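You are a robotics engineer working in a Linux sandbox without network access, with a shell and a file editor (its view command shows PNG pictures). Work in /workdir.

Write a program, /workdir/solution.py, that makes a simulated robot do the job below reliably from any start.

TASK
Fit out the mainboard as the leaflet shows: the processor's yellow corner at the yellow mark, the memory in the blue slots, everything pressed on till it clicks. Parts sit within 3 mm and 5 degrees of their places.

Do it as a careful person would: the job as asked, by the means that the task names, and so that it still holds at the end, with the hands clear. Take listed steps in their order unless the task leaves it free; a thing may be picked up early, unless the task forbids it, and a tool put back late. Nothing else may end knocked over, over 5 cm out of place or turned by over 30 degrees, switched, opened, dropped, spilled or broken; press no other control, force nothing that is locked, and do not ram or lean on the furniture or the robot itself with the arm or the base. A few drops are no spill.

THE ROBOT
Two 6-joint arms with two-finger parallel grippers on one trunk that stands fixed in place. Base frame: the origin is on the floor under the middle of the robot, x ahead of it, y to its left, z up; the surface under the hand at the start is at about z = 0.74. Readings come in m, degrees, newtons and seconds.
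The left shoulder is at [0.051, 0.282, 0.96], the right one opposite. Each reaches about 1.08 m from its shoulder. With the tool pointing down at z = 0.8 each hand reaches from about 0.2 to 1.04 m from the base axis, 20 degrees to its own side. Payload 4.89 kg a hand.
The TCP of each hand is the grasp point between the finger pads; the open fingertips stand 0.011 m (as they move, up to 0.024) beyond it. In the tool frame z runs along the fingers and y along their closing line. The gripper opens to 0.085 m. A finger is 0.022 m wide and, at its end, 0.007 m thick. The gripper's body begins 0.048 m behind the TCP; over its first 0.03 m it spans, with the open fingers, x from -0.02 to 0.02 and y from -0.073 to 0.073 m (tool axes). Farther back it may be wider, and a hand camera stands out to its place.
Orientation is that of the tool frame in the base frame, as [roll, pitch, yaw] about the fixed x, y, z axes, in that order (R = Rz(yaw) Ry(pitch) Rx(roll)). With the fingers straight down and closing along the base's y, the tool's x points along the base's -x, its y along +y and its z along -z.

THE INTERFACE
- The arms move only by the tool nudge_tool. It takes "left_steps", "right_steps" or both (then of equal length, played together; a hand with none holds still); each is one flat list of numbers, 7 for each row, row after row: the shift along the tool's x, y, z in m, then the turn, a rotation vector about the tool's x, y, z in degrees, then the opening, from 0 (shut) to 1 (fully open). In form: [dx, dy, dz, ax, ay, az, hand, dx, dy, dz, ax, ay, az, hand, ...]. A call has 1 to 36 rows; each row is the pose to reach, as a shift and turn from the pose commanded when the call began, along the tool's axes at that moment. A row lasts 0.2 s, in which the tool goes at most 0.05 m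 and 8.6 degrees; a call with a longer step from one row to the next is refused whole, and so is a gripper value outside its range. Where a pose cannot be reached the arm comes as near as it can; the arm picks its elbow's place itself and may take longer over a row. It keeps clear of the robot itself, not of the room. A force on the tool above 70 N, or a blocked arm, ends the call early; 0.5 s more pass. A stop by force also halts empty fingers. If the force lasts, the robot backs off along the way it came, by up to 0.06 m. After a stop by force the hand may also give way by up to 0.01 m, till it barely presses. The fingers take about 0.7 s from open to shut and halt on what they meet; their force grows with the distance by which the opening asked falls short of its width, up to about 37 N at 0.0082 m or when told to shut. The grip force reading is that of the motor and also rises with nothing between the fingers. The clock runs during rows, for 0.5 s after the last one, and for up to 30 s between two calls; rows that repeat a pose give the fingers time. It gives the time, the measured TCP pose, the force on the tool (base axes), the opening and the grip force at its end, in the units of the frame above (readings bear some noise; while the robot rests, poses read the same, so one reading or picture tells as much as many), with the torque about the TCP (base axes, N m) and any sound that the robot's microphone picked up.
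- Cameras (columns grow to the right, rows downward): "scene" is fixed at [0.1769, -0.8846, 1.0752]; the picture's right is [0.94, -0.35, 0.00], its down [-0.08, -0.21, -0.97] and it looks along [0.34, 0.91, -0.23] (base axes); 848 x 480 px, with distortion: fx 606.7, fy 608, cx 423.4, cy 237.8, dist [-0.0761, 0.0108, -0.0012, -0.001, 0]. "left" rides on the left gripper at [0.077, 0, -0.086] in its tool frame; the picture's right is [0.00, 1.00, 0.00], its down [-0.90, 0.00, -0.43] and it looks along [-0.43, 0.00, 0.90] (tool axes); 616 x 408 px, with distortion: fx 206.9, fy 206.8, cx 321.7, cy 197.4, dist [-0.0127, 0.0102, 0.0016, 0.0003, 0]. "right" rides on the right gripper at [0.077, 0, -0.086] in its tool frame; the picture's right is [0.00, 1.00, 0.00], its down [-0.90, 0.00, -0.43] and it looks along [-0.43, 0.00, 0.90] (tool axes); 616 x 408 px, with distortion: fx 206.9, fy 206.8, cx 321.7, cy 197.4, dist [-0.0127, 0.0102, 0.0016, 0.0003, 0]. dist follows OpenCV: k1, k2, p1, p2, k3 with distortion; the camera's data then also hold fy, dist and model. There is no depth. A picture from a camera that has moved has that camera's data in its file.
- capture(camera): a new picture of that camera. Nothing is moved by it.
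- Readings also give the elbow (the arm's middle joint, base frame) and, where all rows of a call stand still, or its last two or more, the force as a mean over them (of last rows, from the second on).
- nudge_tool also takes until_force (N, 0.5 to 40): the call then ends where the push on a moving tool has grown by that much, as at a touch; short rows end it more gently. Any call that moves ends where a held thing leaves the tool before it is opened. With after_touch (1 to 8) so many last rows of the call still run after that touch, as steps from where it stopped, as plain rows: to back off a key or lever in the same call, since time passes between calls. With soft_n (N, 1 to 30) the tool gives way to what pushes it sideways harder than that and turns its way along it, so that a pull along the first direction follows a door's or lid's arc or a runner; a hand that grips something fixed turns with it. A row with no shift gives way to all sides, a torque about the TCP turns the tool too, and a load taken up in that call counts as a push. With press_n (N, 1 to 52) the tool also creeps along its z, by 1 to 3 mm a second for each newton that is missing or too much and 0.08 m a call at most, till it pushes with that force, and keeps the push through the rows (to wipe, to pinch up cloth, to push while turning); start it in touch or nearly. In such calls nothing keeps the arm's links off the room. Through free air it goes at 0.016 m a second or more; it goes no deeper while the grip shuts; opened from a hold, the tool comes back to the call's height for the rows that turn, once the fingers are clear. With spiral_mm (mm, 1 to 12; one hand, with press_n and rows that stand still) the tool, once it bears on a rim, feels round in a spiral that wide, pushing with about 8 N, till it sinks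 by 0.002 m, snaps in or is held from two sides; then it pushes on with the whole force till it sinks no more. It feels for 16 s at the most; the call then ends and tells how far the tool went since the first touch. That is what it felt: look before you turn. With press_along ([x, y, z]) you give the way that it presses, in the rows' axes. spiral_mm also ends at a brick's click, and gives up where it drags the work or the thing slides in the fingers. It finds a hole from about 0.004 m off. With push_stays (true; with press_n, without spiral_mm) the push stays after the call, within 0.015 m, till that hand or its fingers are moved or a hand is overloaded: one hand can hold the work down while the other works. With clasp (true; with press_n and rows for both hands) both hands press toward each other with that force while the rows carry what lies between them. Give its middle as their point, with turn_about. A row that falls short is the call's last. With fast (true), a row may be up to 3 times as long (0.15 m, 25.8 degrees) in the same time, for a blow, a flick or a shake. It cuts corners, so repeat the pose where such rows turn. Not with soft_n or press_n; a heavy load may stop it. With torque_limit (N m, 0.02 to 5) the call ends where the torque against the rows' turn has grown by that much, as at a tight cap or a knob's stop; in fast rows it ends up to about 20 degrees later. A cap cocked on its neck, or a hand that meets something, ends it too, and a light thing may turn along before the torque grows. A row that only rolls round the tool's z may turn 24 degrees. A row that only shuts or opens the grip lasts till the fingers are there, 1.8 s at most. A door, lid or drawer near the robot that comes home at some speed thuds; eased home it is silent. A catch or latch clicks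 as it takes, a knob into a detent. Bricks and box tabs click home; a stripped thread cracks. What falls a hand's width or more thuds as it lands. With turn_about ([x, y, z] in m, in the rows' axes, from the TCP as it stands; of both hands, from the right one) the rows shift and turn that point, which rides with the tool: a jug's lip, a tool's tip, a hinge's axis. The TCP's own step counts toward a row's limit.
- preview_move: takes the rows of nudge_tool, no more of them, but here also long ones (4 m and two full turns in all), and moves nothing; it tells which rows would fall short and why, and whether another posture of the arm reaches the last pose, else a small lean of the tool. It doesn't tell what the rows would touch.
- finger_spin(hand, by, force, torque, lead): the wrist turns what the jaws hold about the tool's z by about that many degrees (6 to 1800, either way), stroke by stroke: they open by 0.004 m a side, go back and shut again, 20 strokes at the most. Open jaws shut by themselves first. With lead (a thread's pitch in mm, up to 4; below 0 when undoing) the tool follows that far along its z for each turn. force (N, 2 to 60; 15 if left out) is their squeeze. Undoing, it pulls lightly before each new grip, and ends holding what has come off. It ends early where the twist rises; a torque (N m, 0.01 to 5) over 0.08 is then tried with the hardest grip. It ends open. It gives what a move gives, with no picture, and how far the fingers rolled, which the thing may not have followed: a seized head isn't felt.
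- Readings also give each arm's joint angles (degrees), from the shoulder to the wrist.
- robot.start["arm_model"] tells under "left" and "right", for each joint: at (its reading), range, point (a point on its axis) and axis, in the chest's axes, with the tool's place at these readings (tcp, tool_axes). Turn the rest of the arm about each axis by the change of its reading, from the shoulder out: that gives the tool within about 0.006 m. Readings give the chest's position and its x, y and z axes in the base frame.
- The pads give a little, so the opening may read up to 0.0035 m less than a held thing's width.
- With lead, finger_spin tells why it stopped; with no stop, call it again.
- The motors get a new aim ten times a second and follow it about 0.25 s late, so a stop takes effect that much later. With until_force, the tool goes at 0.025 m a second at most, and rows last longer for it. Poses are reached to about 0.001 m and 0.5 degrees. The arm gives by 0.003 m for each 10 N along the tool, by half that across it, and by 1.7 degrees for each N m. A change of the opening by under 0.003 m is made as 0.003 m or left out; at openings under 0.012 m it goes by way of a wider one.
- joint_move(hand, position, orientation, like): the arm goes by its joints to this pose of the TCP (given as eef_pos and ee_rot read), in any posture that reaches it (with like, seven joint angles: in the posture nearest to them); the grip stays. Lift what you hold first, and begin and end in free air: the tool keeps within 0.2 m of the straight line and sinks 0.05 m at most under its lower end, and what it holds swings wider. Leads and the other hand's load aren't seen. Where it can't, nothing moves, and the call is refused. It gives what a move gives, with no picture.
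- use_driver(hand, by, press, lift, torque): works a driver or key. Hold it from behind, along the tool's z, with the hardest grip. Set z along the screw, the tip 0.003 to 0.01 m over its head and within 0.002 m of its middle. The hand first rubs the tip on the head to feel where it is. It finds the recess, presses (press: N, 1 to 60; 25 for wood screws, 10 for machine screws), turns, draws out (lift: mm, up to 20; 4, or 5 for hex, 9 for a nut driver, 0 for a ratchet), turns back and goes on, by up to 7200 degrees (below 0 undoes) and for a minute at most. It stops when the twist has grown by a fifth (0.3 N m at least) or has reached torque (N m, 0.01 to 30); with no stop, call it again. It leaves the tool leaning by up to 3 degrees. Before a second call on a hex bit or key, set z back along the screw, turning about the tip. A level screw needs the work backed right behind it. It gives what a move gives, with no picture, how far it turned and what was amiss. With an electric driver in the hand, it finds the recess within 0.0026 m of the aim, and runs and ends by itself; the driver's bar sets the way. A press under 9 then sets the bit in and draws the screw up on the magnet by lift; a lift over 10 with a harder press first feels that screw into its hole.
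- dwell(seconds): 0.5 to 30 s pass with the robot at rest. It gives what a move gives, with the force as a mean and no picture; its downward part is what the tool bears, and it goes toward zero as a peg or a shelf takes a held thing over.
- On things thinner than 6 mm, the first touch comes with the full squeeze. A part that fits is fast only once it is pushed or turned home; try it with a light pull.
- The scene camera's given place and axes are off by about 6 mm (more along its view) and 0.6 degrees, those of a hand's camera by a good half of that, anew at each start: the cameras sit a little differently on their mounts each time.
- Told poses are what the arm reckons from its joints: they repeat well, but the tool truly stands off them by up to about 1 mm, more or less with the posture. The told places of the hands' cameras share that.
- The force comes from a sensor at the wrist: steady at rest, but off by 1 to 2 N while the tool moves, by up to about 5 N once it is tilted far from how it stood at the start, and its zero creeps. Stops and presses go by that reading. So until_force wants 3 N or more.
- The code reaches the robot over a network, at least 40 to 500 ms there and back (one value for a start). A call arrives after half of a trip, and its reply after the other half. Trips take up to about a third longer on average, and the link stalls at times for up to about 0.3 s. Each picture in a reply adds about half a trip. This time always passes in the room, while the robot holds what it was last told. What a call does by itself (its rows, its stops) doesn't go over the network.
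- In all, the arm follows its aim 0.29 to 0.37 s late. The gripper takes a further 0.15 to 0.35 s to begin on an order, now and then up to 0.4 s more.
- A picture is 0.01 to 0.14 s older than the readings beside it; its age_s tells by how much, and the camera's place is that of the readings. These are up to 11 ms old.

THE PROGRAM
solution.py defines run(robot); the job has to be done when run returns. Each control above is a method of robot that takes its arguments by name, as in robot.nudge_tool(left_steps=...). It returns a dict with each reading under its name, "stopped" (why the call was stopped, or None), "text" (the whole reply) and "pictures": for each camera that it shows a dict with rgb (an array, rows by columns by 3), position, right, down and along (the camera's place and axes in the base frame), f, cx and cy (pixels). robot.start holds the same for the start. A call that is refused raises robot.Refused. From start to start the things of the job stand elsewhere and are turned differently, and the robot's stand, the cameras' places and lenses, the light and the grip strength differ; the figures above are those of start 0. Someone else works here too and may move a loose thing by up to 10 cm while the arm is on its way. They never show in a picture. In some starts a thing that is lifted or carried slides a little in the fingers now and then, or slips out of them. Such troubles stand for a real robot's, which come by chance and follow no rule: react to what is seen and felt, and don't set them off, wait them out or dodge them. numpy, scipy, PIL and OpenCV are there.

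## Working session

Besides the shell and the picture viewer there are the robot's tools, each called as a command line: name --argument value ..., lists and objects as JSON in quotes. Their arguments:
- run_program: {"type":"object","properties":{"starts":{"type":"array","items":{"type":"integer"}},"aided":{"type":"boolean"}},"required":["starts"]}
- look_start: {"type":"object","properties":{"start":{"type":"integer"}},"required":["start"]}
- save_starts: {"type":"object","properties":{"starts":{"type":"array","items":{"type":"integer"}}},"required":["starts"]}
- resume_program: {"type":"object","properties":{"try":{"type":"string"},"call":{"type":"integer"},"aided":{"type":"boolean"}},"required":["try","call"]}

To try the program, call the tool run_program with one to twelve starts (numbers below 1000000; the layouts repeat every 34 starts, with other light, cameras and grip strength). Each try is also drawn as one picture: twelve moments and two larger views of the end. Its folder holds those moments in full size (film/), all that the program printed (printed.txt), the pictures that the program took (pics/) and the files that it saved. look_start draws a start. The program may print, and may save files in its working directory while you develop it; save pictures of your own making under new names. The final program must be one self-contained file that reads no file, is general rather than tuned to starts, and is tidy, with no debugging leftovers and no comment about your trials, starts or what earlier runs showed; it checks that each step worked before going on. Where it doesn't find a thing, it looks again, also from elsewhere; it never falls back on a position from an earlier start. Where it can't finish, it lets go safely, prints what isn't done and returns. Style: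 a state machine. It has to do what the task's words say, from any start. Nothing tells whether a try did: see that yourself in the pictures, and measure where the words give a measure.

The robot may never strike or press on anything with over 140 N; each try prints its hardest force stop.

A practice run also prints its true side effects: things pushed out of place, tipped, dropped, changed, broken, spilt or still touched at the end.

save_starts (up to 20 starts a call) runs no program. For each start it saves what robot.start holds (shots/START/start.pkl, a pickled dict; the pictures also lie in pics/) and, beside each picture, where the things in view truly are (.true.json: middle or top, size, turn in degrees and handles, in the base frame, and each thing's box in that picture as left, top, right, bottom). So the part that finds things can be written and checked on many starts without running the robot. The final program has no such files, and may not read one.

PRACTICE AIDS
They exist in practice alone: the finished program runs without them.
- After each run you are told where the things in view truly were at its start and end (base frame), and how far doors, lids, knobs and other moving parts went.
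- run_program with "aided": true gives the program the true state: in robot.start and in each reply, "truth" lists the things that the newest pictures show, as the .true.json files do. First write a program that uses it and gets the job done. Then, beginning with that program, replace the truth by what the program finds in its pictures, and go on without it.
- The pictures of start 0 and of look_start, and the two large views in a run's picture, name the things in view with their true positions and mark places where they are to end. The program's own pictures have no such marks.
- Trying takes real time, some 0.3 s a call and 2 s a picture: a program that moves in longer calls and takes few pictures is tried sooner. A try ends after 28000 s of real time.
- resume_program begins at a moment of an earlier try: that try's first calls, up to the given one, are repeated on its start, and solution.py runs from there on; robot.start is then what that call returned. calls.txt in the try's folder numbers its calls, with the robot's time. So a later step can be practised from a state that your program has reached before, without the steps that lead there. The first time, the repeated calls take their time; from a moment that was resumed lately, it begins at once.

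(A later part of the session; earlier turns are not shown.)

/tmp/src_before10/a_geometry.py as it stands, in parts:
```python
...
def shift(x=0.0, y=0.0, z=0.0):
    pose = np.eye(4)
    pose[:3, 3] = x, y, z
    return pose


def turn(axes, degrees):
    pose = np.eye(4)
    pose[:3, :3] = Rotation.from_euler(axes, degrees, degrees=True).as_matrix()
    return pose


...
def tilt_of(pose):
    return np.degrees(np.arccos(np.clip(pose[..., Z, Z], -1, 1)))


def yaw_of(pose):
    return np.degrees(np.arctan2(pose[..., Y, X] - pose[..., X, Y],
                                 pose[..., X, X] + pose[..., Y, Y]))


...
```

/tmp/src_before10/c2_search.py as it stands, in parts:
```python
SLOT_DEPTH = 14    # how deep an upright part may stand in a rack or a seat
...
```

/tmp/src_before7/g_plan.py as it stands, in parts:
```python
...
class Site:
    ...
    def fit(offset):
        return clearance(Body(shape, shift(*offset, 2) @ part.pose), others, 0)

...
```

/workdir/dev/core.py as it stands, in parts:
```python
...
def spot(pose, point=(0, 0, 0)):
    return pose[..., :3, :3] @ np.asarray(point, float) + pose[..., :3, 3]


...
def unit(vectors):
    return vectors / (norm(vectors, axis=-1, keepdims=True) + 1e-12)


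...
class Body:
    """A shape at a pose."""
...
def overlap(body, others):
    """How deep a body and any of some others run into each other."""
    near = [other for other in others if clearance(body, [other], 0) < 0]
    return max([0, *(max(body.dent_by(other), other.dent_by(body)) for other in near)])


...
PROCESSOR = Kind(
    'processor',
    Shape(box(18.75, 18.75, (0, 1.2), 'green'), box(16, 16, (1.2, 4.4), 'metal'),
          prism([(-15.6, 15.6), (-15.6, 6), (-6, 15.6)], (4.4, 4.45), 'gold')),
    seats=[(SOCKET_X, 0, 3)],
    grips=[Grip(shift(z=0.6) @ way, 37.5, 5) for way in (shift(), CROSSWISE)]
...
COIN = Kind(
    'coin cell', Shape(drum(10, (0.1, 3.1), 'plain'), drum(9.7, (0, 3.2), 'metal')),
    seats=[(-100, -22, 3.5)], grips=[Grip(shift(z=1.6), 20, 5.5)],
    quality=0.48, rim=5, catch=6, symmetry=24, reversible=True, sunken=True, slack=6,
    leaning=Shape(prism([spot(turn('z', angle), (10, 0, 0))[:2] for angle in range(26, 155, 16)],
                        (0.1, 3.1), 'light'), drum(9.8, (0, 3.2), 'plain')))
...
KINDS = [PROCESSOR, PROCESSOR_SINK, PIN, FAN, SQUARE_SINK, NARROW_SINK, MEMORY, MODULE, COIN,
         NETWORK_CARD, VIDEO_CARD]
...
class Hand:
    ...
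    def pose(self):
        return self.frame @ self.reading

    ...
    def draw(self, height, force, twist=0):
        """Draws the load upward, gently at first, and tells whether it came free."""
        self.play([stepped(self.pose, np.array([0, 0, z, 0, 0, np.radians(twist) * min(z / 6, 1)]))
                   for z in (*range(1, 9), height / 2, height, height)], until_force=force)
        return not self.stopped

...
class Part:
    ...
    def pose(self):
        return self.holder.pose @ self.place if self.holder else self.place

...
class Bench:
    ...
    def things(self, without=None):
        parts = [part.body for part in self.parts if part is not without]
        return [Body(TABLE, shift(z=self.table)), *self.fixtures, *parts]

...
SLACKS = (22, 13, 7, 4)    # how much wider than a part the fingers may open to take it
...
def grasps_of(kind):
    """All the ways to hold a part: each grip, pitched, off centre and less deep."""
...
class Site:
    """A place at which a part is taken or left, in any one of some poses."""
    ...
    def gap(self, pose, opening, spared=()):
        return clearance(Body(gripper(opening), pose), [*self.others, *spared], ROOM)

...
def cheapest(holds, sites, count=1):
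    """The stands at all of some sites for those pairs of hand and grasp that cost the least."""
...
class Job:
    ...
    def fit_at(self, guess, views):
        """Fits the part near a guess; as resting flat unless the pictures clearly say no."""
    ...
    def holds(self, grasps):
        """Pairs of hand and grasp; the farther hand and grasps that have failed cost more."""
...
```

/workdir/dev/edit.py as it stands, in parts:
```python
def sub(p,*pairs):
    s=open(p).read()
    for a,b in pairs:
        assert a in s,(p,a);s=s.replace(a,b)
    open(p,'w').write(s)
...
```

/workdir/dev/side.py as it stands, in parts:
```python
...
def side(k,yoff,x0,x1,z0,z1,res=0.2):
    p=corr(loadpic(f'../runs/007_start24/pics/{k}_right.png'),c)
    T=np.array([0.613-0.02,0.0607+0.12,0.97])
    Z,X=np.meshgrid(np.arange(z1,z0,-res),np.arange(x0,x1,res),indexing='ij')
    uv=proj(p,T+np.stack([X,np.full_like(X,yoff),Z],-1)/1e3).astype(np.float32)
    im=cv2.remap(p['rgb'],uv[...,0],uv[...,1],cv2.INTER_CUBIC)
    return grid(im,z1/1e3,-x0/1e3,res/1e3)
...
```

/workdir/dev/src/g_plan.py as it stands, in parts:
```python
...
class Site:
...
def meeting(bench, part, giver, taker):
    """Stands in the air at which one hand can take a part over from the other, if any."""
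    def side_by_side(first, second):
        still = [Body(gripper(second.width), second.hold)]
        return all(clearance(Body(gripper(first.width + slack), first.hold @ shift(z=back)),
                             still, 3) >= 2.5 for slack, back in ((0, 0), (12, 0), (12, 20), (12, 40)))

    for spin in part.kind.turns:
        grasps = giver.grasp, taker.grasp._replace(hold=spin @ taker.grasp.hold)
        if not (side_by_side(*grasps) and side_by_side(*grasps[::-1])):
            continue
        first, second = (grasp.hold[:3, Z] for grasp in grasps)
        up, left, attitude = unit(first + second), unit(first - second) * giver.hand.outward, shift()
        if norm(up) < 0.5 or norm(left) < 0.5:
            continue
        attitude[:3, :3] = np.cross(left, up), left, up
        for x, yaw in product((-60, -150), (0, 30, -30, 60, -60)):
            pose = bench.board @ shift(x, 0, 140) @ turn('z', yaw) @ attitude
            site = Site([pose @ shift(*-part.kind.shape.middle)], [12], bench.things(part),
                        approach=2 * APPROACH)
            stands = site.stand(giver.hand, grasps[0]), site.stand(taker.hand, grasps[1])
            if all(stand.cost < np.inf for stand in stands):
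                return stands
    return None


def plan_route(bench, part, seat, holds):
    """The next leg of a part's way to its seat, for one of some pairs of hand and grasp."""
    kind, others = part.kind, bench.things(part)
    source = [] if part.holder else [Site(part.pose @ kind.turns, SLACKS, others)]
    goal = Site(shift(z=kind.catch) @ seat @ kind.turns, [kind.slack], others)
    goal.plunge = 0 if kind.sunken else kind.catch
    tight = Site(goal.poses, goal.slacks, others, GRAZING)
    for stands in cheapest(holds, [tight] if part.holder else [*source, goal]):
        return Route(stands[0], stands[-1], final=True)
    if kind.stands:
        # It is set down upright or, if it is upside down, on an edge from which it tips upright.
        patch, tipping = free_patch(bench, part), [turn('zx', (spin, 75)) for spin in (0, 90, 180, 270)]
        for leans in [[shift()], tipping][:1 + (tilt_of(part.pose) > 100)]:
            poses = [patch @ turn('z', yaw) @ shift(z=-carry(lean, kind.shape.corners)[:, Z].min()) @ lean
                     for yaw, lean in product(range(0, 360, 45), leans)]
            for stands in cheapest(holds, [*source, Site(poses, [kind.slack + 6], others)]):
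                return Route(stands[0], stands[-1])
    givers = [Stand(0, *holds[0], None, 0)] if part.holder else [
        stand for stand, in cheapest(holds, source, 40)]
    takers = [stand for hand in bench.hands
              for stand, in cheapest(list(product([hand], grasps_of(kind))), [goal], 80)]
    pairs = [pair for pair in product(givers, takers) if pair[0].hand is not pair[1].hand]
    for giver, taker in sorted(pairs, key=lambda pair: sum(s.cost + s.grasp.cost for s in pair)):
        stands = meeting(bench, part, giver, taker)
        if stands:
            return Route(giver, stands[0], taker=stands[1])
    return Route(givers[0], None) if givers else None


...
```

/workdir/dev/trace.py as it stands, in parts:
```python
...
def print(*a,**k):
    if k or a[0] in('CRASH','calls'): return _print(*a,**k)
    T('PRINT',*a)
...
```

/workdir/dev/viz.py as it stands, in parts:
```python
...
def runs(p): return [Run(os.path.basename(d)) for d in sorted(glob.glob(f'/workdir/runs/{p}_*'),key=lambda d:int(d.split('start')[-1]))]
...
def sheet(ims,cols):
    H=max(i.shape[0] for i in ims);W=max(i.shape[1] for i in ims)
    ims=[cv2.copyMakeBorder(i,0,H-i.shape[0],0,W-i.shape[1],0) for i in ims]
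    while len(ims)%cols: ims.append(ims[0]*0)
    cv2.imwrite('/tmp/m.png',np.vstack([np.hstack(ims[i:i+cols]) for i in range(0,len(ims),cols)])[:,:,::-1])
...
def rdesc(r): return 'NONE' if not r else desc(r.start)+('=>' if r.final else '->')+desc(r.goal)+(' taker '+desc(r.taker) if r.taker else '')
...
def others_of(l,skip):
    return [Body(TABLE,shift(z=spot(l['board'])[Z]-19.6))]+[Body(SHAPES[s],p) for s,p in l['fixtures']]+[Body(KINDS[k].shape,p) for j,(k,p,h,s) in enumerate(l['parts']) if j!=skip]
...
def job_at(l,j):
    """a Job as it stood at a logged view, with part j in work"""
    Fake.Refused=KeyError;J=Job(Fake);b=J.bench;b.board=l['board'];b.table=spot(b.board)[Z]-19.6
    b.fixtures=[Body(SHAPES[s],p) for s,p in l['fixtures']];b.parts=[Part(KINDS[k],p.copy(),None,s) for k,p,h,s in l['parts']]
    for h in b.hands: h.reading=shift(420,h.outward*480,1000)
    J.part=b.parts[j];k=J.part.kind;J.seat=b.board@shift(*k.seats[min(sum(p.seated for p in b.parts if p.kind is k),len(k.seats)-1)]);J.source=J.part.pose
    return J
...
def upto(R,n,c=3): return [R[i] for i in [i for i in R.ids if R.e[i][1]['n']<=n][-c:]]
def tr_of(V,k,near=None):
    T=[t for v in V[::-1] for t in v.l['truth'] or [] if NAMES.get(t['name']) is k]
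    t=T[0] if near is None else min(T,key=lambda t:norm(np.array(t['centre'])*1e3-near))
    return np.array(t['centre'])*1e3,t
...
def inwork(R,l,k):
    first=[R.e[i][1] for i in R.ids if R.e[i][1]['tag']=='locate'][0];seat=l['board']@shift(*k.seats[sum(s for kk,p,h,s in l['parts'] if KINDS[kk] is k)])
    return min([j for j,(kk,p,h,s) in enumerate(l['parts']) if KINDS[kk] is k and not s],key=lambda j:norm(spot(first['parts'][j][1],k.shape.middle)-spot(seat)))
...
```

```bash
cd /workdir/dev; cat src/c2_search.py
```

```text
SLOT_DEPTH = 14    # how deep an upright part may stand in a rack or a seat


def attitudes(symmetry=1, fallen=False):
    """Ways in which a thing may be turned: upright, or else on any face and leaning too."""
    leans = [shift()]
    if fallen:
        spins = np.arange(0, 360 / symmetry, 90)
        leans += [turn('x', angle) @ turn('z', spin) for angle in (45, 90, 135) for spin in spins]
        leans.append(turn('x', 180))
    return [turn('z', yaw) @ lean for lean in leans
            for yaw in np.arange(0, 360 / (symmetry if abs(lean[Z, Z]) > 0.99 else 1), 15)]


def promising(shape, points, views):
    """Which points have one of a shape's main tones, and edges around them, in most views."""
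    share = np.bincount(shape.aspects[1][-1].ravel()) / shape.aspects[1][-1].size
    votes, seen = np.zeros((2, len(points)))
    for view in views:
        pixels = view.project(points)
        shown = np.flatnonzero(view.shows(pixels, view.grain(points) * view.focal))
        if len(shown):
            column, row = pixels[shown].round().astype(int).T
            fitting = np.max([likeness(view.rgb[row, column], tone)
                              for tone in np.flatnonzero(share > 0.15)], 0)
            near_edge = view.edge_distance[row, column] < 0.7 * shape.radius / view.grain(points[shown])
            votes[shown] += (fitting > 0.4) & near_edge
            seen[shown] += 1
    return votes > 0.6 * seen


def distinct(shape, poses, scores, count):
    """The best of many poses, leaving out near copies and crowds in one place."""
    order = np.argsort(-scores)[:4000]
    poses, chosen = poses[order], []
    middles, crowd = spot(poses, shape.middle), np.zeros(len(order))
    while len(chosen) < count and crowd.min() < 1:
        best = np.argmax(crowd < 1)
        chosen.append(poses[best])
        near = norm(middles - middles[best], axis=1) < 0.6 * shape.radius
        alike = np.sum(poses[:, :3, :3] * poses[best, :3, :3], (1, 2)) > 2.7
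        crowd += near * np.where(alike, 1, 2.5 / count)
    return np.array(chosen)


def lattice(reach, spacing):
    """Level offsets in a square grid."""
    across = [np.arange(-(r // spacing), r // spacing + 1) * spacing for r in np.broadcast_to(reach, 2)]
    return np.stack(np.meshgrid(*across, [0.0]), -1).reshape(-1, 3)


def shifted(pose, offsets):
    poses = np.tile(pose, (len(offsets), 1, 1))
    poses[:, :3, 3] += offsets
    return poses


def best_fits(shape, poses, views, blockers, play, upright):
    """Sifts poses that may be off by `play` down to a few fits that run into nothing else."""
    if not len(poses):
        return []
    for stride, keep in ((8, 20000), (3, 3000)):
        if len(poses) > keep:
            poses = poses[np.argsort(-rough_scores(shape, poses, views, play, stride))[:keep]]
    poses = distinct(shape, poses, rough_scores(shape, poses, views, play), 30 if upright else 90)
    levers = np.sqrt(shape.radius ** 2 - (np.ptp(shape.corners, axis=0) / 2) ** 2 + 1)
    spread = np.r_[play, play, 3, np.minimum(6 / levers, 0.22)] * ((1, 1, 0, 0, 0, 1) if upright else 1)
    poses = distinct(shape, *climb(shape, poses, views, spread), 12)
    information = doubt((10, 10, 1), (0.3, 0.3, 10)) if upright else UNSURE
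    fits = [refine(shape, pose, views, blockers, information) for pose in poses]
    drawn = [shift(z=SLOT_DEPTH * (tilt_of(fit.pose) < 30)) @ fit.pose for fit in fits]
    return [fit for fit, pose in zip(fits, drawn) if overlap(Body(shape, pose), blockers) < 3.5]


def resting_poses(shape, views, blockers, grid, ways, changes):
    """Poses worth a closer look: on the grid's level or, given changes, wherever there are some."""
    table, poses = grid[0, Z], []
    floor = np.maximum(ground(grid + [0, 0, 85], blockers if changes else []), table)
    depths = [round(-carry(way, shape.corners - shape.middle)[:, Z].min()) for way in ways]
    for level in 6.6 * np.unique(np.round((floor - table) / 6.6)):
        borne = cKDTree(grid[floor > table + level - 4]).query(grid)[0] < 0.5 * shape.radius
        middles = {}
        for depth in set(depths):
            points = grid[borne & (floor < table + level + depth + 4)] + [0, 0, level + depth]
            points = points[promising(shape, points, views)]
            middles[depth] = points[changes.novelty(points) > 0.25] if changes else points
        poses += [shifted(way, middles[depth] - spot(way, shape.middle))
                  for way, depth in zip(ways, depths)]
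    return np.concatenate(poses)


def search(shape, views, blockers, centre, reach, ways, changes=None):
    """Fits of a shape within reach of a point of the table, best first."""
    upright = all(tilt_of(way) < 1 for way in ways)
    rivals = [kind.shape for kind in KINDS] if changes else [shape]
    covers = [Body(body.shape.wrapping, body.pose) if body.shape in rivals else body
              for body in blockers[1:] if changes or body.shape in rivals]
    views = [view.masked(covers) for view in views] if covers else views
    spacing = max(3.5, shape.radius / 7)
    poses = resting_poses(shape, views, blockers, lattice(reach, spacing) + centre, ways, changes)
    weighed = changes.weighed if changes else lambda shape, fit: fit
    fits = [weighed(shape, fit) for fit in best_fits(shape, poses, views, blockers, spacing / 2, upright)]
    if fits:
        qualities = np.array([fit.quality for fit in fits])
        for pose in distinct(shape, np.array([fit.pose for fit in fits]), qualities, 2):
            spins = [(0, 0, 0), (0, 0, 0.5), (0, 0, -0.5), *pose[:3, 2 * upright:3].T]
            turned = [stepped(pose, np.r_[0, 0, 0, spin] * np.pi, shape.middle) for spin in spins]
            nearby = lattice(0.6 * shape.radius, spacing / 3)
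            poses = np.concatenate([shifted(start, nearby) for start in turned])
            fits += [weighed(shape, fit) for fit in best_fits(shape, poses, views, blockers, spacing / 5, upright)]
    return sorted(fits, key=quality, reverse=True)


def search_part(kind, views, blockers, centre, reach, changes=None):
    """The best fit of a part: upright on the table or, given changes, any way up on anything."""
    ways, fits = attitudes(max(kind.symmetry, kind.lookalikes), fallen=bool(changes)), [Fit(None, 0)]
    for shape in filter(None, (kind.shape, kind.leaning)):
        own = [way for way in ways if kind.guise(way)[0] is shape]
        fits += [fit for fit in own and search(shape, views, blockers, centre, reach, own, changes)
                 if kind.guise(fit.pose)[0] is shape]
    return max(fits, key=quality)


def fit_in_hand(kind, hand_pose, place, views):
    """Fits a held part, which may have slid or swung between the pads since it had that place."""
    play, pinch = doubt((3, 0.15, 4), (0.4, 6, 0.15), hand_pose), spot(inv(place), (0, 0, -17))
    starts = [hand_pose @ stepped(place, [0, 0, -slide, 0, swing, 0], pinch) @ alias
              for slide, swing, alias in product((0, 5, 10, -4), (0, -0.2, 0.2), kind.aliases)]

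    def merit(fit):
        distance, angle = apart(fit.pose, kind.guise(starts[0])[1], pinch)
        return fit.quality / (1 + min(distance, 8) / 40 + angle / 150)

    return max((refine(*kind.guise(start), views, [], play) for start in starts), key=merit)


def ripple(kind, pose, view, blockers):
    """How well a view shows stripes where a part has fins, and none where it has its sole."""
    block = max((part.corners for part in kind.shape.prisms), key=lambda corners: np.ptp(corners[:, Z]))
    (side, end, top), foot = block.max(0), block[:, Z].min()
    lines = [(0, top, (0, 0, 1), 2), (0, foot, (0, 0, -1), -2)]
    lines += [(way * side, z, (way, 0, 0), weight) for way in (1, -1)
              for z, weight in ((foot + 2, -1), ((foot + top) / 2, 1), (top - 2, 1))]
    along, total = np.arange(-0.7 * end, 0.7 * end, 0.5), 0
    wave = np.hanning(len(along)) * np.exp(2j * np.pi * along / kind.fins)
    for x, z, normal, weight in lines:
        points = carry(pose @ shift(x, 0, z), np.outer(along, (0, 1, 0)))
        pixels = view.project(points)
        shown = view.framed(pixels) & ~hidden(view.eye, points, [*blockers, *view.hands])
        light = view.colours(pixels).max(-1) + 1
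        stripes = 4 * abs(np.mean(wave * (light / light.mean() - 1)))
        facing = pose[:3, :3] @ normal @ unit(view.eye - points.mean(0))
        total += weight * (stripes - 0.12) * max(facing - 0.2, 0) * (shown.mean() > 0.8)
    return total


def glint(line, pose, view):
    """How clearly a view shows the first half of a line on a part's side lighter than the second."""
    points = carry(pose, np.linspace(*line, 40))
    pixels, normal = view.project(points), pose[:3, :2] @ unit(np.add(*line)[:2])
    first, second = view.colours(pixels)[:, 0].reshape(2, -1).mean(1)
    facing = max(normal @ unit(view.eye - points.mean(0)) - 0.2, 0)
    return facing * (first - 1.3 * second) * (view.shows(pixels).mean() > 0.7)


def right_way_round(kind, pose, views, blockers):
    """Of the turns that give a part the same outline, the one that its marks and fins show."""
    shape = kind.shape
    flips = [shift(), shift(z=2 * shape.middle[Z]) @ turn('x', 180)][:1 + kind.reversible]
    poses = np.array([pose @ flip @ turn('z', 360 * k / kind.lookalikes) for flip in flips
                      for k in range(max(kind.lookalikes // kind.symmetry, 1))])
    evidence = 4 * poses[:, Z, Z] + 2 * (np.arange(len(poses)) == 0)
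    for view in views:
        points = carry(pose, shape.surface(spot(inv(pose), view.eye), 70)[0])
        pixels = view.project(points)
        area = cv2.contourArea(cv2.convexHull(pixels.astype(np.float32))) / len(points)
        shown = view.framed(pixels) & ~hidden(view.eye, points, [*blockers, *view.hands])
        for index, back in enumerate(inv(poses)):
            tones = shape.cast(spot(back, view.eye), carry(back, points))[1]
            coloured = shown & (tones < TONE['black'])
            evidence[index] += area * (likeness(view.colours(pixels), tones) - 0.5)[coloured].sum()
            if kind.fins:
                evidence[index] += 40 * ripple(kind, poses[index], view, blockers)
            if kind.badge:
                evidence[index] += 4 * glint(kind.badge, poses[index], view)
    return poses[evidence.argmax()]


class Changes:
    """What differs between earlier views and new ones from the same places."""

    SAME, EXPLAINED, NEW = range(3)

    def __init__(self, before, after, level, things, gone, come, origin):
        self.views, self.things, self.origin, self.masks = after, things, origin, []
        for old, new in zip(before, after):
            bare = likeness(new.rgb, TONE['light']) > 0.5
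            explained = self.cover(new, come, 5) | self.cover(new, gone, 31) & bare
            self.masks.append(self.differs(old, new, level) * (self.NEW - explained))

    @staticmethod
    def differs(old, new, level):
        pixels = np.stack(np.meshgrid(*map(np.arange, new.size)), -1)
        then = old.colours(old.project(new.on_level(pixels.reshape(-1, 2), level)).reshape(pixels.shape))
        then *= np.median((new.rgb / then.clip(1))[then.min(-1) > 80], 0)
        near = np.ones((3, 3))
        excess = np.maximum(new.rgb - cv2.dilate(then, near), cv2.erode(then, near) - new.rgb).clip(0)
        differs = norm(cv2.GaussianBlur(excess, (0, 0), 1), axis=-1) > 7 + 0.11 * norm(then, axis=-1)
        return cv2.dilate(differs.astype(np.uint8), near)

    @staticmethod
    def cover(view, bodies, margin):
        mask = np.zeros(view.size[::-1], np.uint8)
        for body in bodies:
            corners = view.project(carry(body.pose, body.shape.wrapping.corners))
            cv2.fillConvexPoly(mask, cv2.convexHull(corners.astype(np.int32)), 1)
        return cv2.dilate(mask, np.ones((margin, margin)))

    def votes(self, points):
        """For each point, how many views show it the same, changed by a known move, and new."""
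        counts = np.zeros((3, len(points)))
        for view, mask in zip(self.views, self.masks):
            pixels = view.project(points)
            seen = np.flatnonzero(view.shows(pixels))
            seen = seen[~hidden(view.eye, points[seen], self.things)]
            column, row = pixels[seen].round().astype(int).T
            counts[mask[row, column], seen] += 1
        return counts

    def novelty(self, points):
        """From 0 for points that look as they did to 1 for those at which something is new.

        Close to its origin, a part may have lain askew all along.
        """
        same, explained, new = self.votes(points)
        shape = self.origin.shape
        close = norm(points - spot(self.origin.pose, shape.middle), axis=1) < 45
        return np.maximum((new + 0.6 * explained + 0.3) / (same + explained + new + 0.5), close)

    def weighed(self, shape, fit):
        """Marks a fit down if it rests on what has been there all along."""
        points = np.vstack([shape.surface(spot(inv(fit.pose), view.eye), 5)[0] for view in self.views])
        novelty = self.novelty(carry(fit.pose, points)).mean()
        return Fit(fit.pose, fit.quality * np.interp(novelty, (0.15, 0.7), (0.4, 1)))

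    def places(self, grid, count):
        """The places over a level grid at which most is new, best first."""
        grid[:, Z] = ground(grid + [0, 0, 85], self.things) + 3
        same, _, new = self.votes(grid)
        weights = np.maximum(new - same / 2 - 0.9, 0) / (new + same + 1)
        points, weights = grid[weights > 0], weights[weights > 0]
        for _ in range(count):
            if len(points):
                sums = [weights[near].sum() for near in cKDTree(points).query_ball_point(points, 20)]
                yield points[np.argmax(sums)]
                far = norm(points - points[np.argmax(sums)], axis=1) > 60
                points, weights = points[far], weights[far]
```

```bash
cd /workdir/dev; ./rg 029_start157 455 503 | cut -c1-170 | tail -22;  ./py <<'EOF'
R=Run('029_start157');n=[int(l.split()[0]) for l in open(R.d+'/trace.txt') if '== search coin' in l][0]
V=upto(R,n);c,t=tr_of(V,COIN);print(n,c,t)
ims=[draw(v,[],c,28,400) for v in V]
V2=upto(R,515);l=V2[-1].l;b=l['board']
ims+=[draw(v,[],spot(b,(92.4,310.7,-10)),40,400) for v in V2]
sheet(ims,3)
EOF
```

```text
458 fit_at [-143.2 -274.9 -5.3 y2.2 t0.0] q0.12 moved 7.7 2.3
458 end [-149.9 -271.2 -5.6 y-0.0 t0.0] T [-11.7 2. -5.2] yaw -3.0 tilt 46.0
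458 == search coin cell
490 search [-124.3 -262.2 -6.5 y-82.5 t94.4] q0.30
490 search [-159.7 -270.8 -9.3 y-112.0 t47.5] q0.45
496 fit_at [-160.0 -270.7 -8.6 y-81.5 t46.0] q0.45 moved 0.8 29.6
496 weighed 0.45
503 search nothing
503 search [63.6 193.7 -3.9 y-15.9 t166.3] q0.26
458 [ 402. -260.  752.] {'name': 'coin cell', 'centre': [0.402, -0.26, 0.752], 'size': [0.02, 0.02, 0.003], 'yaw': -93.0, 'tilt': 46, 'foot_top_z': [0.742, 0.762]}
```

View /tmp/m.png

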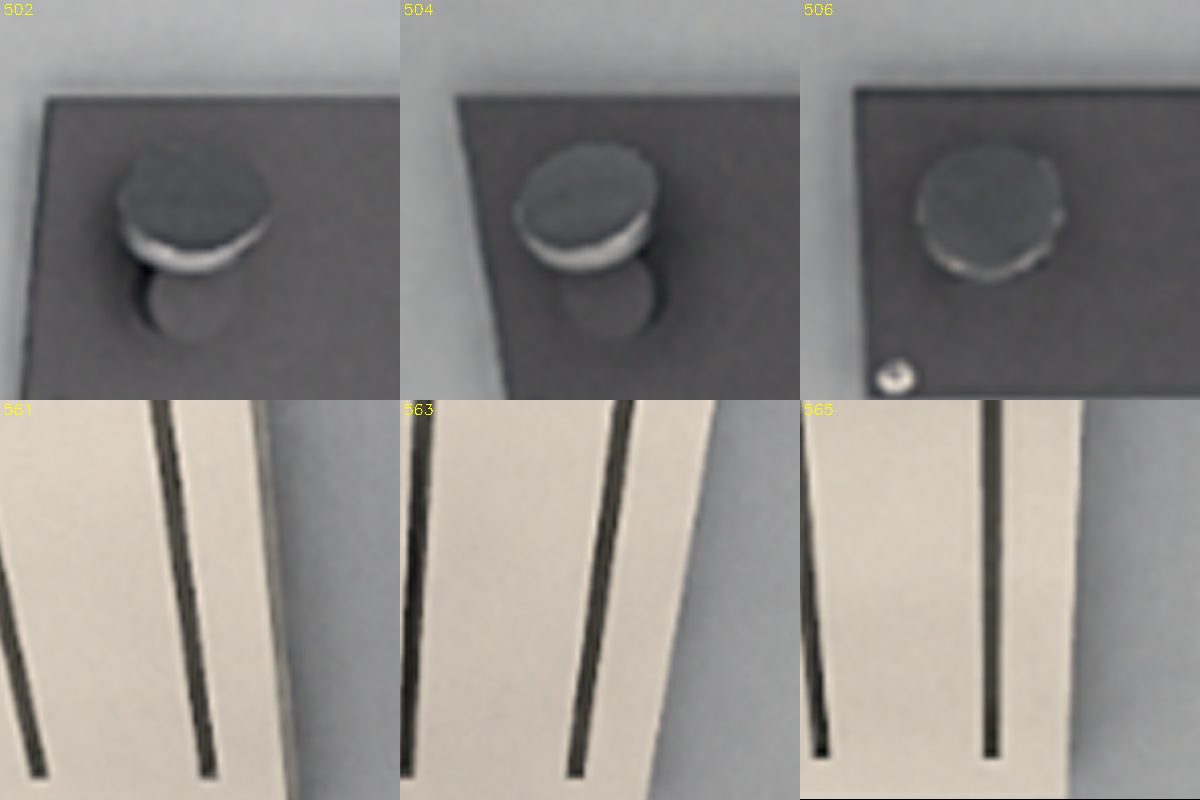

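```bash
cd /workdir/dev; grep -n "^def overlap" -A32 src/a_geometry.py; grep -h -A12 "== search coin" ../runs/0{19,20,21,22,29}*/trace.txt | grep fit_at | awk '{print $8,$9}' | tr '\n' ' '; ./py <<'EOF'
R=Run('029_start151');V=upto(R,212);l=V[-1].l;j=inwork(R,l,PROCESSOR);J=job_at(l,j);b=J.bench;part=J.part;k=part.kind
part.pose=J.fit_at(b.board@shift(-64.1,-198.2,-15.3)@turn('z',20)@turn('x',180),V).pose
print(Bd(J,part.pose));others=b.things(part)
src=Site(part.pose@k.turns,SLACKS,others)
S=[s for s, in cheapest(J.holds(grasps_of(k)),[src],400)]
import collections
print(collections.Counter((s.hand.side[0],round(tilt_of(s.pose@s.grasp.hold)/15)*15) for s in S))
for g in grasps_of(k):
    at=part.pose@g.hold
    if 40<tilt_of(at)<65 and g.width>37 and g.scant and abs(yaw_of(at)-20)<20: print(round(tilt_of(at)),spot(inv(g.hold),(0,0,.6)),'%.1f'%src.gap(at,g.width),end=' | ')
EOF
```

```text
333:def overlap(body, others):
334-    """How deep a body and any of some others run into each other."""
335-    near = [other for other in others if clearance(body, [other], 0) < 0]
336-    return max([0, *(max(body.dent_by(other), other.dent_by(body)) for other in near)])
337-
338-
339-def sight(eye, points, blockers):
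340-    """How far an eye sees toward each of some points, if a body is in the way."""
341-    reach = np.full(len(points), np.inf)
342-    if len(points):
343-        low, high = np.minimum(points.min(0), eye), np.maximum(points.max(0), eye)
344-        rays = unit(points - eye)
345-        for body in blockers:
346-            if np.maximum(body.bounds[0] - high, low - body.bounds[1]).max() < 0:
347-                middle = spot(body.pose, body.shape.middle) - eye
348-                near = middle @ middle - (rays @ middle) ** 2 < body.shape.radius ** 2
349-                if near.any():
350-                    distance, _ = body.shape.cast(spot(body.back, eye), carry(body.back, points[near]))
351-                    reach[near] = np.minimum(reach[near], distance)
352-    return reach
353-
354-
355-def hidden(eye, points, blockers):
356-    return sight(eye, points, blockers) < norm(points - eye, axis=1) - 3
357-
358-
t45.0] q0.69 t51.3] q0.58 t18.7] q0.62 t90.1] q0.44 t18.6] q0.25 t90.0] q0.52 t90.0] q0.43 t90.1] q0.51 t90.0] q0.51 t130.2] q0.72 t43.1] q0.77 t46.4] q0.48 t143.7] q0.68 t90.0] q0.49 t90.0] q0.47 t75.0] q0.17 t180.0] q0.88 t0.0] q0.74 t0.0] q0.66 t134.1] q0.70 t133.2] q0.66 t129.2] q0.61 t35.9] q0.80 t133.2] q0.72 t46.0] q0.45 t90.0] q0.64 t90.1] q0.39 t90.0] q0.33 [-64.1 -198.2 -17.5 y-46.0 t179.9]
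Counter({('r', 0): 30, ('l', 0): 30, ('r', 15): 12, ('l', 15): 12, ('r', 30): 4, ('l', 30): 4, ('r', 45): 3, ('l', 45): 3})
45 [  0.     0.   -21.75] -4.4 | 45 [  4.     0.   -21.75] -1.6 | 45 [ -4.     0.   -21.75] -7.3 | 45 [  8.     0.   -21.75] 1.2 | 45 [ -8.     0.   -21.75] -10.1 | 60 [  0.    -0.   -21.75] -20.9 | 60 [  4.    -0.   -21.75] -17.4 | 60 [ -4.    -0.   -21.75] -24.3 | 60 [  8.    -0.   -21.75] -13.9 | 60 [ -8.    -0.   -21.75] -25.3 | 60 [ -0.     0.   -21.75] -36.2 | 60 [  4.     0.   -21.75] -39.7 | 60 [ -4.     0.   -21.75] -32.8 | 60 [  8.     0.   -21.75] -43.2 | 60 [ -8.     0.   -21.75] -29.3 | 45 [ -0.    -0.   -21.75] -4.4 | 45 [  4.    -0.   -21.75] -7.3 | 45 [ -4.    -0.   -21.75] -1.6 | 45 [  8.    -0.   -21.75] -10.1 | 45 [ -8.    -0.   -21.75] 1.2 | 
```

```bash
cd /workdir/dev; python3 - <<'EOF'
from edit import *
sub('src/g_plan.py',
("""        if not (side_by_side(*grasps) and side_by_side(*grasps[::-1])):
            continue
        first, second = (grasp.hold[:3, Z] for grasp in grasps)
        up, left, attitude = unit(first + second), unit(first - second) * giver.hand.outward, shift()
        if norm(up) < 0.5 or norm(left) < 0.5:
            continue
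""","""        first, second = (grasp.hold[:3, Z] for grasp in grasps)
        if not (-0.72 < first @ second < 0.9 and side_by_side(*grasps) and side_by_side(*grasps[::-1])):
            continue
        up, left, attitude = unit(first + second), unit(first - second) * giver.hand.outward, shift()
"""),
("cheapest(holds, source, 40)]","cheapest(holds, source, 100 if kind.stands else 40)]"))
sub('src/c2_search.py',
("def best_fits(",'''def has_room(shape, pose, blockers, depth=3.5):
    """Whether a shape in a pose runs no deeper than so much into anything but a slot."""
    return overlap(Body(shape, shift(z=SLOT_DEPTH * (tilt_of(pose) < 30)) @ pose), blockers) < depth


def best_fits('''),
("""    drawn = [shift(z=SLOT_DEPTH * (tilt_of(fit.pose) < 30)) @ fit.pose for fit in fits]
    return [fit for fit, pose in zip(fits, drawn) if overlap(Body(shape, pose), blockers) < 3.5]
""","""    return [fit for fit in fits if has_room(shape, fit.pose, blockers)]
"""))
EOF
./py <<'EOF'
R=Run('029_start151');V=upto(R,212);l=V[-1].l;j=inwork(R,l,PROCESSOR);J=job_at(l,j);b=J.bench;part=J.part;k=part.kind
for yaw in (20,0,45):
    part.pose=b.board@shift(-64.1,-198.2,-15.3)@turn('z',yaw)@turn('x',180)
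    t=time.time();r=plan_route(b,part,J.seat,J.holds(grasps_of(k)));print(rdesc(r),time.time()-t)
# overlap of all accepted fits
import collections
for p in ('019','020','021','022','029'):
  for R in runs(p):
    L=R.log
    for a,l in zip(L,L[1:]):
        if a['tag'] in('locate','search') and l['tag'] not in('search',) and l['board'] is not None:
            for j,((k,P,h,s),(_,P0,_,_)) in enumerate(zip(l['parts'],a['parts'])):
                if not h and not s and not np.allclose(P,P0) and l['tag']!='locate':
                    o=overlap(Body(KINDS[k].shape,shift(z=14*(tilt_of(P)<30))@P),others_of(l,j))
                    if o>2.5:
                        T=[norm(np.array(t['centre'])*1e3-spot(P,KINDS[k].shape.middle)) for t in a['truth'] or [] if NAMES.get(t['name']) is KINDS[k]]
                        print(p,R.name,a['n'],KINDS[k].name,'%.1f t%.0f miss %.0f'%(o,tilt_of(P),min(T+[999])))
R=Run('029_start157');V=upto(R,524);l=V[-1].l;j=inwork(R,l,COIN);P=l['board']@shift(92.4,310.7,-13.6)@turn('x',90)
print(overlap(Body(COIN.shape,P),others_of(l,j)),overlap(Body(COIN.shape,shift(z=4)@P),others_of(l,j)))
EOF
```

```text
r(w38 o60 y20 t45 c4.3+8.3)->r(w38 o50 y-30 t68 c9.8+8.3) taker l(w38 o50 y-120 t68 c10.6+0.0) 2.544161558151245
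r(w38 o60 y-0 t45 c4.2+8.3)->r(w38 o50 y-30 t68 c9.8+8.3) taker l(w38 o50 y-120 t68 c10.6+0.0) 2.2642619609832764
r(w38 o60 y45 t0 c0.2+1.3)->- 2.2883832454681396
019 83 538 security module 3.0 t93 miss 1
5.9999999999995 5.864449089059317
```

```bash
cd /workdir/dev; for f in ../runs/0{17,18,19,20,21,22,29}*/trace.txt; do awk -v f=$(basename $(dirname $f)) '/==/{s=($4=="search" && $5=="coin")} s&&/fit_at/{a=$1" "$4" "$5" "$6" "$8" "$9} s&&/weighed/{print f,a,$4}' $f; done | awk '{printf "%s | ", $0; if (NR%2==0) print ""}'
```

```text
018_start49 1242 [11.7 155.7 -12.6 t105.3] q0.55 0.55 | 018_start55 1469 [8.1 148.9 -10.1 t90.1] q0.45 0.42 | 
018_start55 1481 [24.1 30.5 35.4 t90.1] q0.22 0.19 | 018_start55 1499 [3.9 202.4 4.8 t90.0] q0.34 0.31 | 
018_start55 1512 [-164.6 -191.1 -13.6 t18.7] q0.27 0.23 | 018_start55 1524 [-157.2 -189.7 -13.8 t36.1] q0.22 0.21 | 
018_start55 1538 [97.5 38.3 -0.1 t94.3] q0.51 0.37 | 018_start55 1544 [4.6 454.4 -16.4 t18.6] q0.16 0.06 | 
018_start55 1595 [29.3 148.4 -10.1 t90.0] q0.46 0.43 | 018_start55 1607 [2.3 17.2 38.4 t90.0] q0.19 0.16 | 
018_start55 1639 [8.4 148.8 -10.1 t90.1] q0.45 0.42 | 018_start55 1645 [46.3 235.3 -13.9 t90.0] q0.70 0.64 | 
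018_start55 1719 [29.1 151.9 -10.0 t90.0] q0.46 0.43 | 018_start55 1737 [15.4 29.7 35.8 t90.0] q0.28 0.24 | 
018_start55 1769 [109.0 230.8 6.3 t75.3] q0.44 0.39 | 018_start55 1790 [26.5 235.1 -14.1 t90.0] q0.69 0.64 | 
018_start55 1840 [8.8 151.7 -12.6 t90.0] q0.46 0.42 | 018_start55 1891 [53.2 199.2 -14.2 t90.0] q0.61 0.56 | 
018_start60 1547 [-30.6 56.0 23.5 t103.9] q0.56 0.53 | 018_start60 1600 [-30.7 56.7 24.4 t103.2] q0.55 0.52 | 
018_start60 1652 [-6.4 57.8 16.8 t90.1] q0.41 0.35 | 018_start60 1670 [79.7 199.5 4.6 t90.0] q0.41 0.38 | 
018_start60 1696 [18.2 -23.9 61.1 t70.0] q0.27 0.23 | 018_start60 1714 [-27.1 58.7 23.1 t100.9] q0.50 0.43 | 
018_start60 1720 [-27.3 58.8 22.6 t100.9] q0.48 0.42 | 018_start60 1732 [-26.9 58.5 22.4 t101.6] q0.49 0.42 | 
018_start60 1738 [92.5 -18.4 23.4 t90.0] q0.22 0.17 | 018_start60 1750 [-24.5 61.0 22.2 t90.0] q0.49 0.41 | 
018_start60 1756 [-6.4 61.5 19.8 t78.1] q0.51 0.43 | 018_start60 1763 [-134.4 -280.5 -20.0 t0.0] q0.40 0.17 | 
018_start60 1818 [-24.3 62.8 18.5 t74.3] q0.56 0.48 | 018_start60 1858 [-49.3 19.2 28.9 t90.0] q0.43 0.28 | 
018_start60 1886 [-26.8 61.8 23.1 t90.0] q0.42 0.36 | 018_start60 1892 [-26.9 61.7 23.0 t89.9] q0.42 0.36 | 
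018_start60 1904 [-27.3 63.2 19.2 t75.4] q0.48 0.43 | 018_start60 1910 [92.5 199.6 2.0 t90.0] q0.48 0.44 | 
018_start60 1922 [-23.9 62.2 19.3 t89.9] q0.43 0.37 | 018_start60 1928 [-23.7 65.3 19.4 t90.1] q0.46 0.39 | 
018_start60 1935 [-134.5 -280.5 -19.9 t0.0] q0.38 0.16 | 018_start60 1988 [-26.8 60.7 18.8 t90.1] q0.39 0.35 | 
018_start60 2026 [-49.0 31.8 20.9 t90.0] q0.33 0.22 | 018_start60 2058 [-5.9 63.7 16.8 t89.9] q0.40 0.35 | 
018_start60 2064 [-26.6 62.4 23.3 t89.9] q0.43 0.37 | 018_start60 2076 [-5.8 62.5 17.0 t89.9] q0.50 0.44 | 
018_start60 2082 [-27.8 62.8 22.8 t90.0] q0.42 0.37 | 018_start60 2094 [-26.5 65.4 22.7 t89.9] q0.47 0.41 | 
018_start60 2100 [-23.6 62.7 19.2 t90.0] q0.50 0.43 | 018_start60 2107 [-134.6 -280.4 -19.9 t0.0] q0.39 0.16 | 
018_start60 2161 [-27.5 64.1 18.2 t89.9] q0.41 0.37 | 018_start60 2208 [3.5 -9.3 68.4 t90.1] q0.32 0.26 | 
018_start60 2220 [63.0 202.2 7.3 t89.8] q0.33 0.31 | 018_start60 2246 [-5.2 60.7 16.8 t90.1] q0.40 0.35 | 
018_start60 2252 [-26.6 62.5 23.0 t90.2] q0.42 0.35 | 018_start60 2264 [-4.8 60.7 16.8 t90.1] q0.41 0.36 | 
018_start60 2270 [98.3 202.7 2.1 t90.0] q0.49 0.45 | 018_start60 2282 [-5.8 59.5 14.1 t89.9] q0.47 0.41 | 
018_start60 2288 [-14.6 61.2 17.5 t89.9] q0.35 0.31 | 018_start60 2295 [-134.5 -189.3 -20.1 t0.0] q0.34 0.21 | 
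019_start45 106 [-152.2 -257.4 -9.6 t45.0] q0.69 0.69 | 019_start50 106 [-158.7 -268.1 -8.8 t51.3] q0.58 0.58 | 
019_start51 106 [-174.9 -263.3 -15.6 t18.7] q0.62 0.62 | 019_start51 158 [-86.3 -229.1 -1.7 t90.1] q0.44 0.44 | 
019_start51 170 [-134.8 -280.3 -17.6 t18.6] q0.25 0.25 | 019_start51 182 [-47.2 -224.7 1.0 t90.0] q0.52 0.52 | 
019_start51 235 [-69.5 -221.7 -4.1 t90.0] q0.43 0.43 | 019_start51 253 [-56.4 -222.4 5.9 t90.1] q0.51 0.51 | 
019_start51 336 [-31.2 -248.4 -0.1 t90.0] q0.51 0.51 | 019_start52 106 [-161.9 -267.5 -6.3 t130.2] q0.72 0.72 | 
019_start83 108 [-151.3 -257.8 -10.0 t43.1] q0.77 0.77 | 019_start89 107 [-160.4 -269.9 -8.6 t46.4] q0.48 0.48 | 
020_start85 566 [-177.5 -263.0 -11.7 t143.7] q0.68 0.68 | 021_start105 779 [-125.4 -280.5 -19.8 t90.0] q0.49 0.49 | 
021_start105 831 [41.6 -116.7 7.8 t90.0] q0.47 0.26 | 021_start105 843 [-155.5 -295.8 -11.6 t75.0] q0.17 0.17 | 
021_start105 862 [42.1 199.0 7.3 t105.7] q0.40 0.35 | 022_start147 1506 [-152.0 -255.0 -6.7 t134.1] q0.70 0.70 | 
029_start151 713 [-151.2 -254.7 -7.0 t133.2] q0.66 0.66 | 029_start152 534 [-162.3 -267.5 -6.4 t129.2] q0.61 0.61 | 
029_start153 490 [-175.8 -263.1 -14.9 t35.9] q0.80 0.80 | 029_start154 513 [-162.3 -267.3 -6.7 t133.2] q0.72 0.72 | 
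029_start157 496 [-160.0 -270.7 -8.6 t46.0] q0.45 0.45 | 029_start157 515 [92.4 310.7 -13.6 t90.0] q0.64 0.62 | 
029_start159 556 [-51.5 34.8 20.9 t90.1] q0.39 0.17 | 029_start159 576 [75.9 307.4 2.1 t90.0] q0.33 0.30 | 
029_start159 588 [80.0 202.8 -9.7 t96.6] q0.48 0.44 | 029_start159 609 [30.2 310.6 2.2 t89.9] q0.32 0.30 | 
```

```bash
cd /workdir/dev; ./rg 029_start159 484 650 "search \[|search nothing" | cut -c1-140 | head -60
```

```text
484 feel r 45 5N -> False [-149.1 -269.6 14.5 y1.4 t0.3] w42.1 c 7
485 grip r 0.0 -> 20.0
486 draw True [-149.2 -269.3 44.1 y1.4 t0.3] w20.0
486 plan_route r(w20.0 o26 y0 t0 c0.7+0.0)=>r(w20.0 o26 y0 t0 c0.7+0.0)
486 end [-149.8 -269.0 24.1 y-178.7 t0.0] T [-0.8 -0.3 -0.6] yaw 0.0 tilt 2.0
486 == insert coin cell
494 feel r 22 5N -> True [-100.0 -22.3 28.6 y-0.2 t0.7] w20.0 c 7
498 grip r 20.8 -> 21.3
499 grip r 26.0 -> 26.5
500 end [-100.0 -22.0 3.5 y180.0 t0.0] T [-56.5 -42.4 -24. ] yaw 81.0 tilt 0.0
500 == push_home coin cell
501 grip r 0.0 -> 0.0
505 feel r 17 5N -> True [-100.5 -22.6 28.0 y44.9 t0.0] w0.0 c 7
506 feel r 13 22N -> True [-100.3 -22.4 28.0 y44.9 t0.4] w0.0 c 7
507 feel r 22 34N -> True [-100.3 -22.5 27.9 y44.9 t0.6] w0.0 c 7
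509 !! Setback('it does not click') ['[-93.1 519.6 240.3 y-0.0 t0.1]', '[-99.6 -22.6 74.7 y44.9 t0.4]']
509 end [-100.0 -22.0 3.5 y180.0 t0.0] T [-56.5 -42.4 -24. ] yaw 81.0 tilt 0.0
510 grip r 5.0 -> 5.9
512 feel r 25 9N -> False [-100.6 -22.8 144.8 y44.9 t0.4] w5.9 c 7
512 end [-100.0 -22.0 3.5 y180.0 t0.0] T [-56.5 -42.4 -24. ] yaw 81.0 tilt 0.0
512 == locate coin cell
518 fit_at [-100.4 -22.2 2.7 y165.6 t0.0] q0.45 moved 0.9 14.4
518 end [-100.0 -22.0 3.5 y180.0 t0.0] T [-56.5 -42.4 -24. ] yaw 81.0 tilt 0.0
518 == search coin cell
556 fit_at [-51.5 34.8 20.9 y-82.9 t90.1] q0.39 moved 5.6 12.3
556 weighed 0.17
576 fit_at [75.9 307.4 2.1 y171.4 t90.0] q0.33 moved 6.3 153.3
576 weighed 0.30
588 fit_at [80.0 202.8 -9.7 y-165.1 t96.6] q0.48 moved 14.7 9.2
588 weighed 0.44
609 fit_at [30.2 310.6 2.2 y-8.8 t89.9] q0.32 moved 6.6 161.0
609 weighed 0.30
622 fit_at [-155.8 -64.0 -16.5 y86.0 t180.0] q0.74 moved 0.1 18.4
622 end [-155.8 -64.0 -19.7 y94.8 t0.0] T [-0.7 -0.4 -0.8] yaw 81.0 tilt 0.0
622 == pick coin cell
622 plan_route r(w20.0 o42 y5 t0 c0.5+6.6)=>r(w20.0 o26 y-30 t0 c0.1+6.6)
624 refine [-156.0 -64.2 -19.7 y4.8 t0.0] q0.77 moved 0.3 0.0
627 feel r 51 5N -> True [-155.9 -64.7 1.5 y4.9 t0.2] w42.4 c 7
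629 grip r 0.0 -> 19.7
630 draw True [-155.9 -64.3 30.0 y4.8 t0.1] w19.7
630 plan_route r(w19.7 o26 y0 t0 c0.0+0.0)=>r(w19.7 o26 y0 t0 c0.0+0.0)
630 end [-155.9 -64.0 6.8 y4.7 t0.0] T [-0.6 -0.3 -0.3] yaw 81.0 tilt 5.0
630 == insert coin cell
638 feel r 22 5N -> True [-99.9 -22.5 28.4 y0.1 t0.1] w19.7 c 7
639 grip r 20.5 -> 20.5
640 grip r 25.7 -> 25.1
641 end [-100.0 -22.0 3.5 y0.0 t0.0] T [-0.5 -0.4 -0. ] yaw 76.0 tilt 0.0
641 == push_home coin cell
642 grip r 0.0 -> 0.0
646 feel r 17 5N -> True [-99.6 -21.8 30.4 y44.8 t0.1] w0.0 c 7
647 feel r 16 22N -> True [-99.4 -21.6 29.3 y44.9 t0.1] w0.0 c 8
648 end [-100.0 -22.0 3.5 y0.0 t0.0] T [-0.5 -0.4 -1. ] yaw 76.0 tilt 0.0
648 == choose coin cell
648 == locate network card
```

```bash
cd /workdir/dev; sed -n '494,501p' ../runs/029_start159/calls.txt | cut -c1-200; grep -h -A9 "== push_home coin" ../runs/0{22,29}*/trace.txt | grep -E "feel . 1. (5|22)N" | awk '{printf "%s:%s ", $6,$11}'; ./py <<'EOF'
R=Run('029_start159');ims=[]
V=upto(R,494,1)+upto(R,638,1)
for v in V:
    c,t=tr_of([v],COIN);print(t);ims.append(draw(v,[],c,28,300))
b=V[0].l['board']
ims+=[draw(v,[],spot(b,(-100,-22,5)),24,300) for v in upto(R,518)]
for v in R.tag('review')[12:15]: ims.append(draw(v,[],spot(b,(-100,-22,5)),24,300))
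ims+=[draw(v,[],spot(b,(-156,-64,-18)),24,300) for v in upto(R,622,2)]
sheet(ims,5)
EOF
```

```text
494 916.6 s nudge_tool
495 917.7 s nudge_tool
496 918.9 s nudge_tool
497 920.0 s nudge_tool
498 921.7 s nudge_tool
499 923.1 s nudge_tool
500 925.8 s nudge_tool
501 927.3 s nudge_tool
5N:31.0 22N:29.5 5N:31.0 22N:29.7 5N:30.8 22N:29.6 5N:30.8 22N:29.5 5N:31.1 22N:29.7 5N:30.8 22N:29.6 5N:30.8 22N:29.7 5N:30.7 22N:29.4 5N:30.9 22N:29.7 5N:31.0 22N:29.5 5N:31.0 22N:29.5 5N:31.0 22N:29.8 5N:31.0 22N:29.5 5N:30.6 22N:29.4 5N:30.5 22N:29.8 5N:30.7 22N:29.7 5N:31.5 22N:30.0 5N:31.0 22N:29.8 5N:30.9 22N:29.6 5N:28.0 22N:28.0 5N:30.4 22N:29.3 5N:31.2 22N:30.0 5N:31.1 22N:29.6 5N:30.9 22N:29.8 {'name': 'coin cell', 'centre': [0.412, -0.063, 0.786], 'size': [0.02, 0.02, 0.003], 'yaw': -92.0, 'tilt': 2, 'foot_top_z': [0.784, 0.789]}
{'name': 'coin cell', 'centre': [0.413, -0.062, 0.787], 'size': [0.02, 0.02, 0.003], 'yaw': -13.0, 'tilt': 4, 'foot_top_z': [0.784, 0.789]}
```

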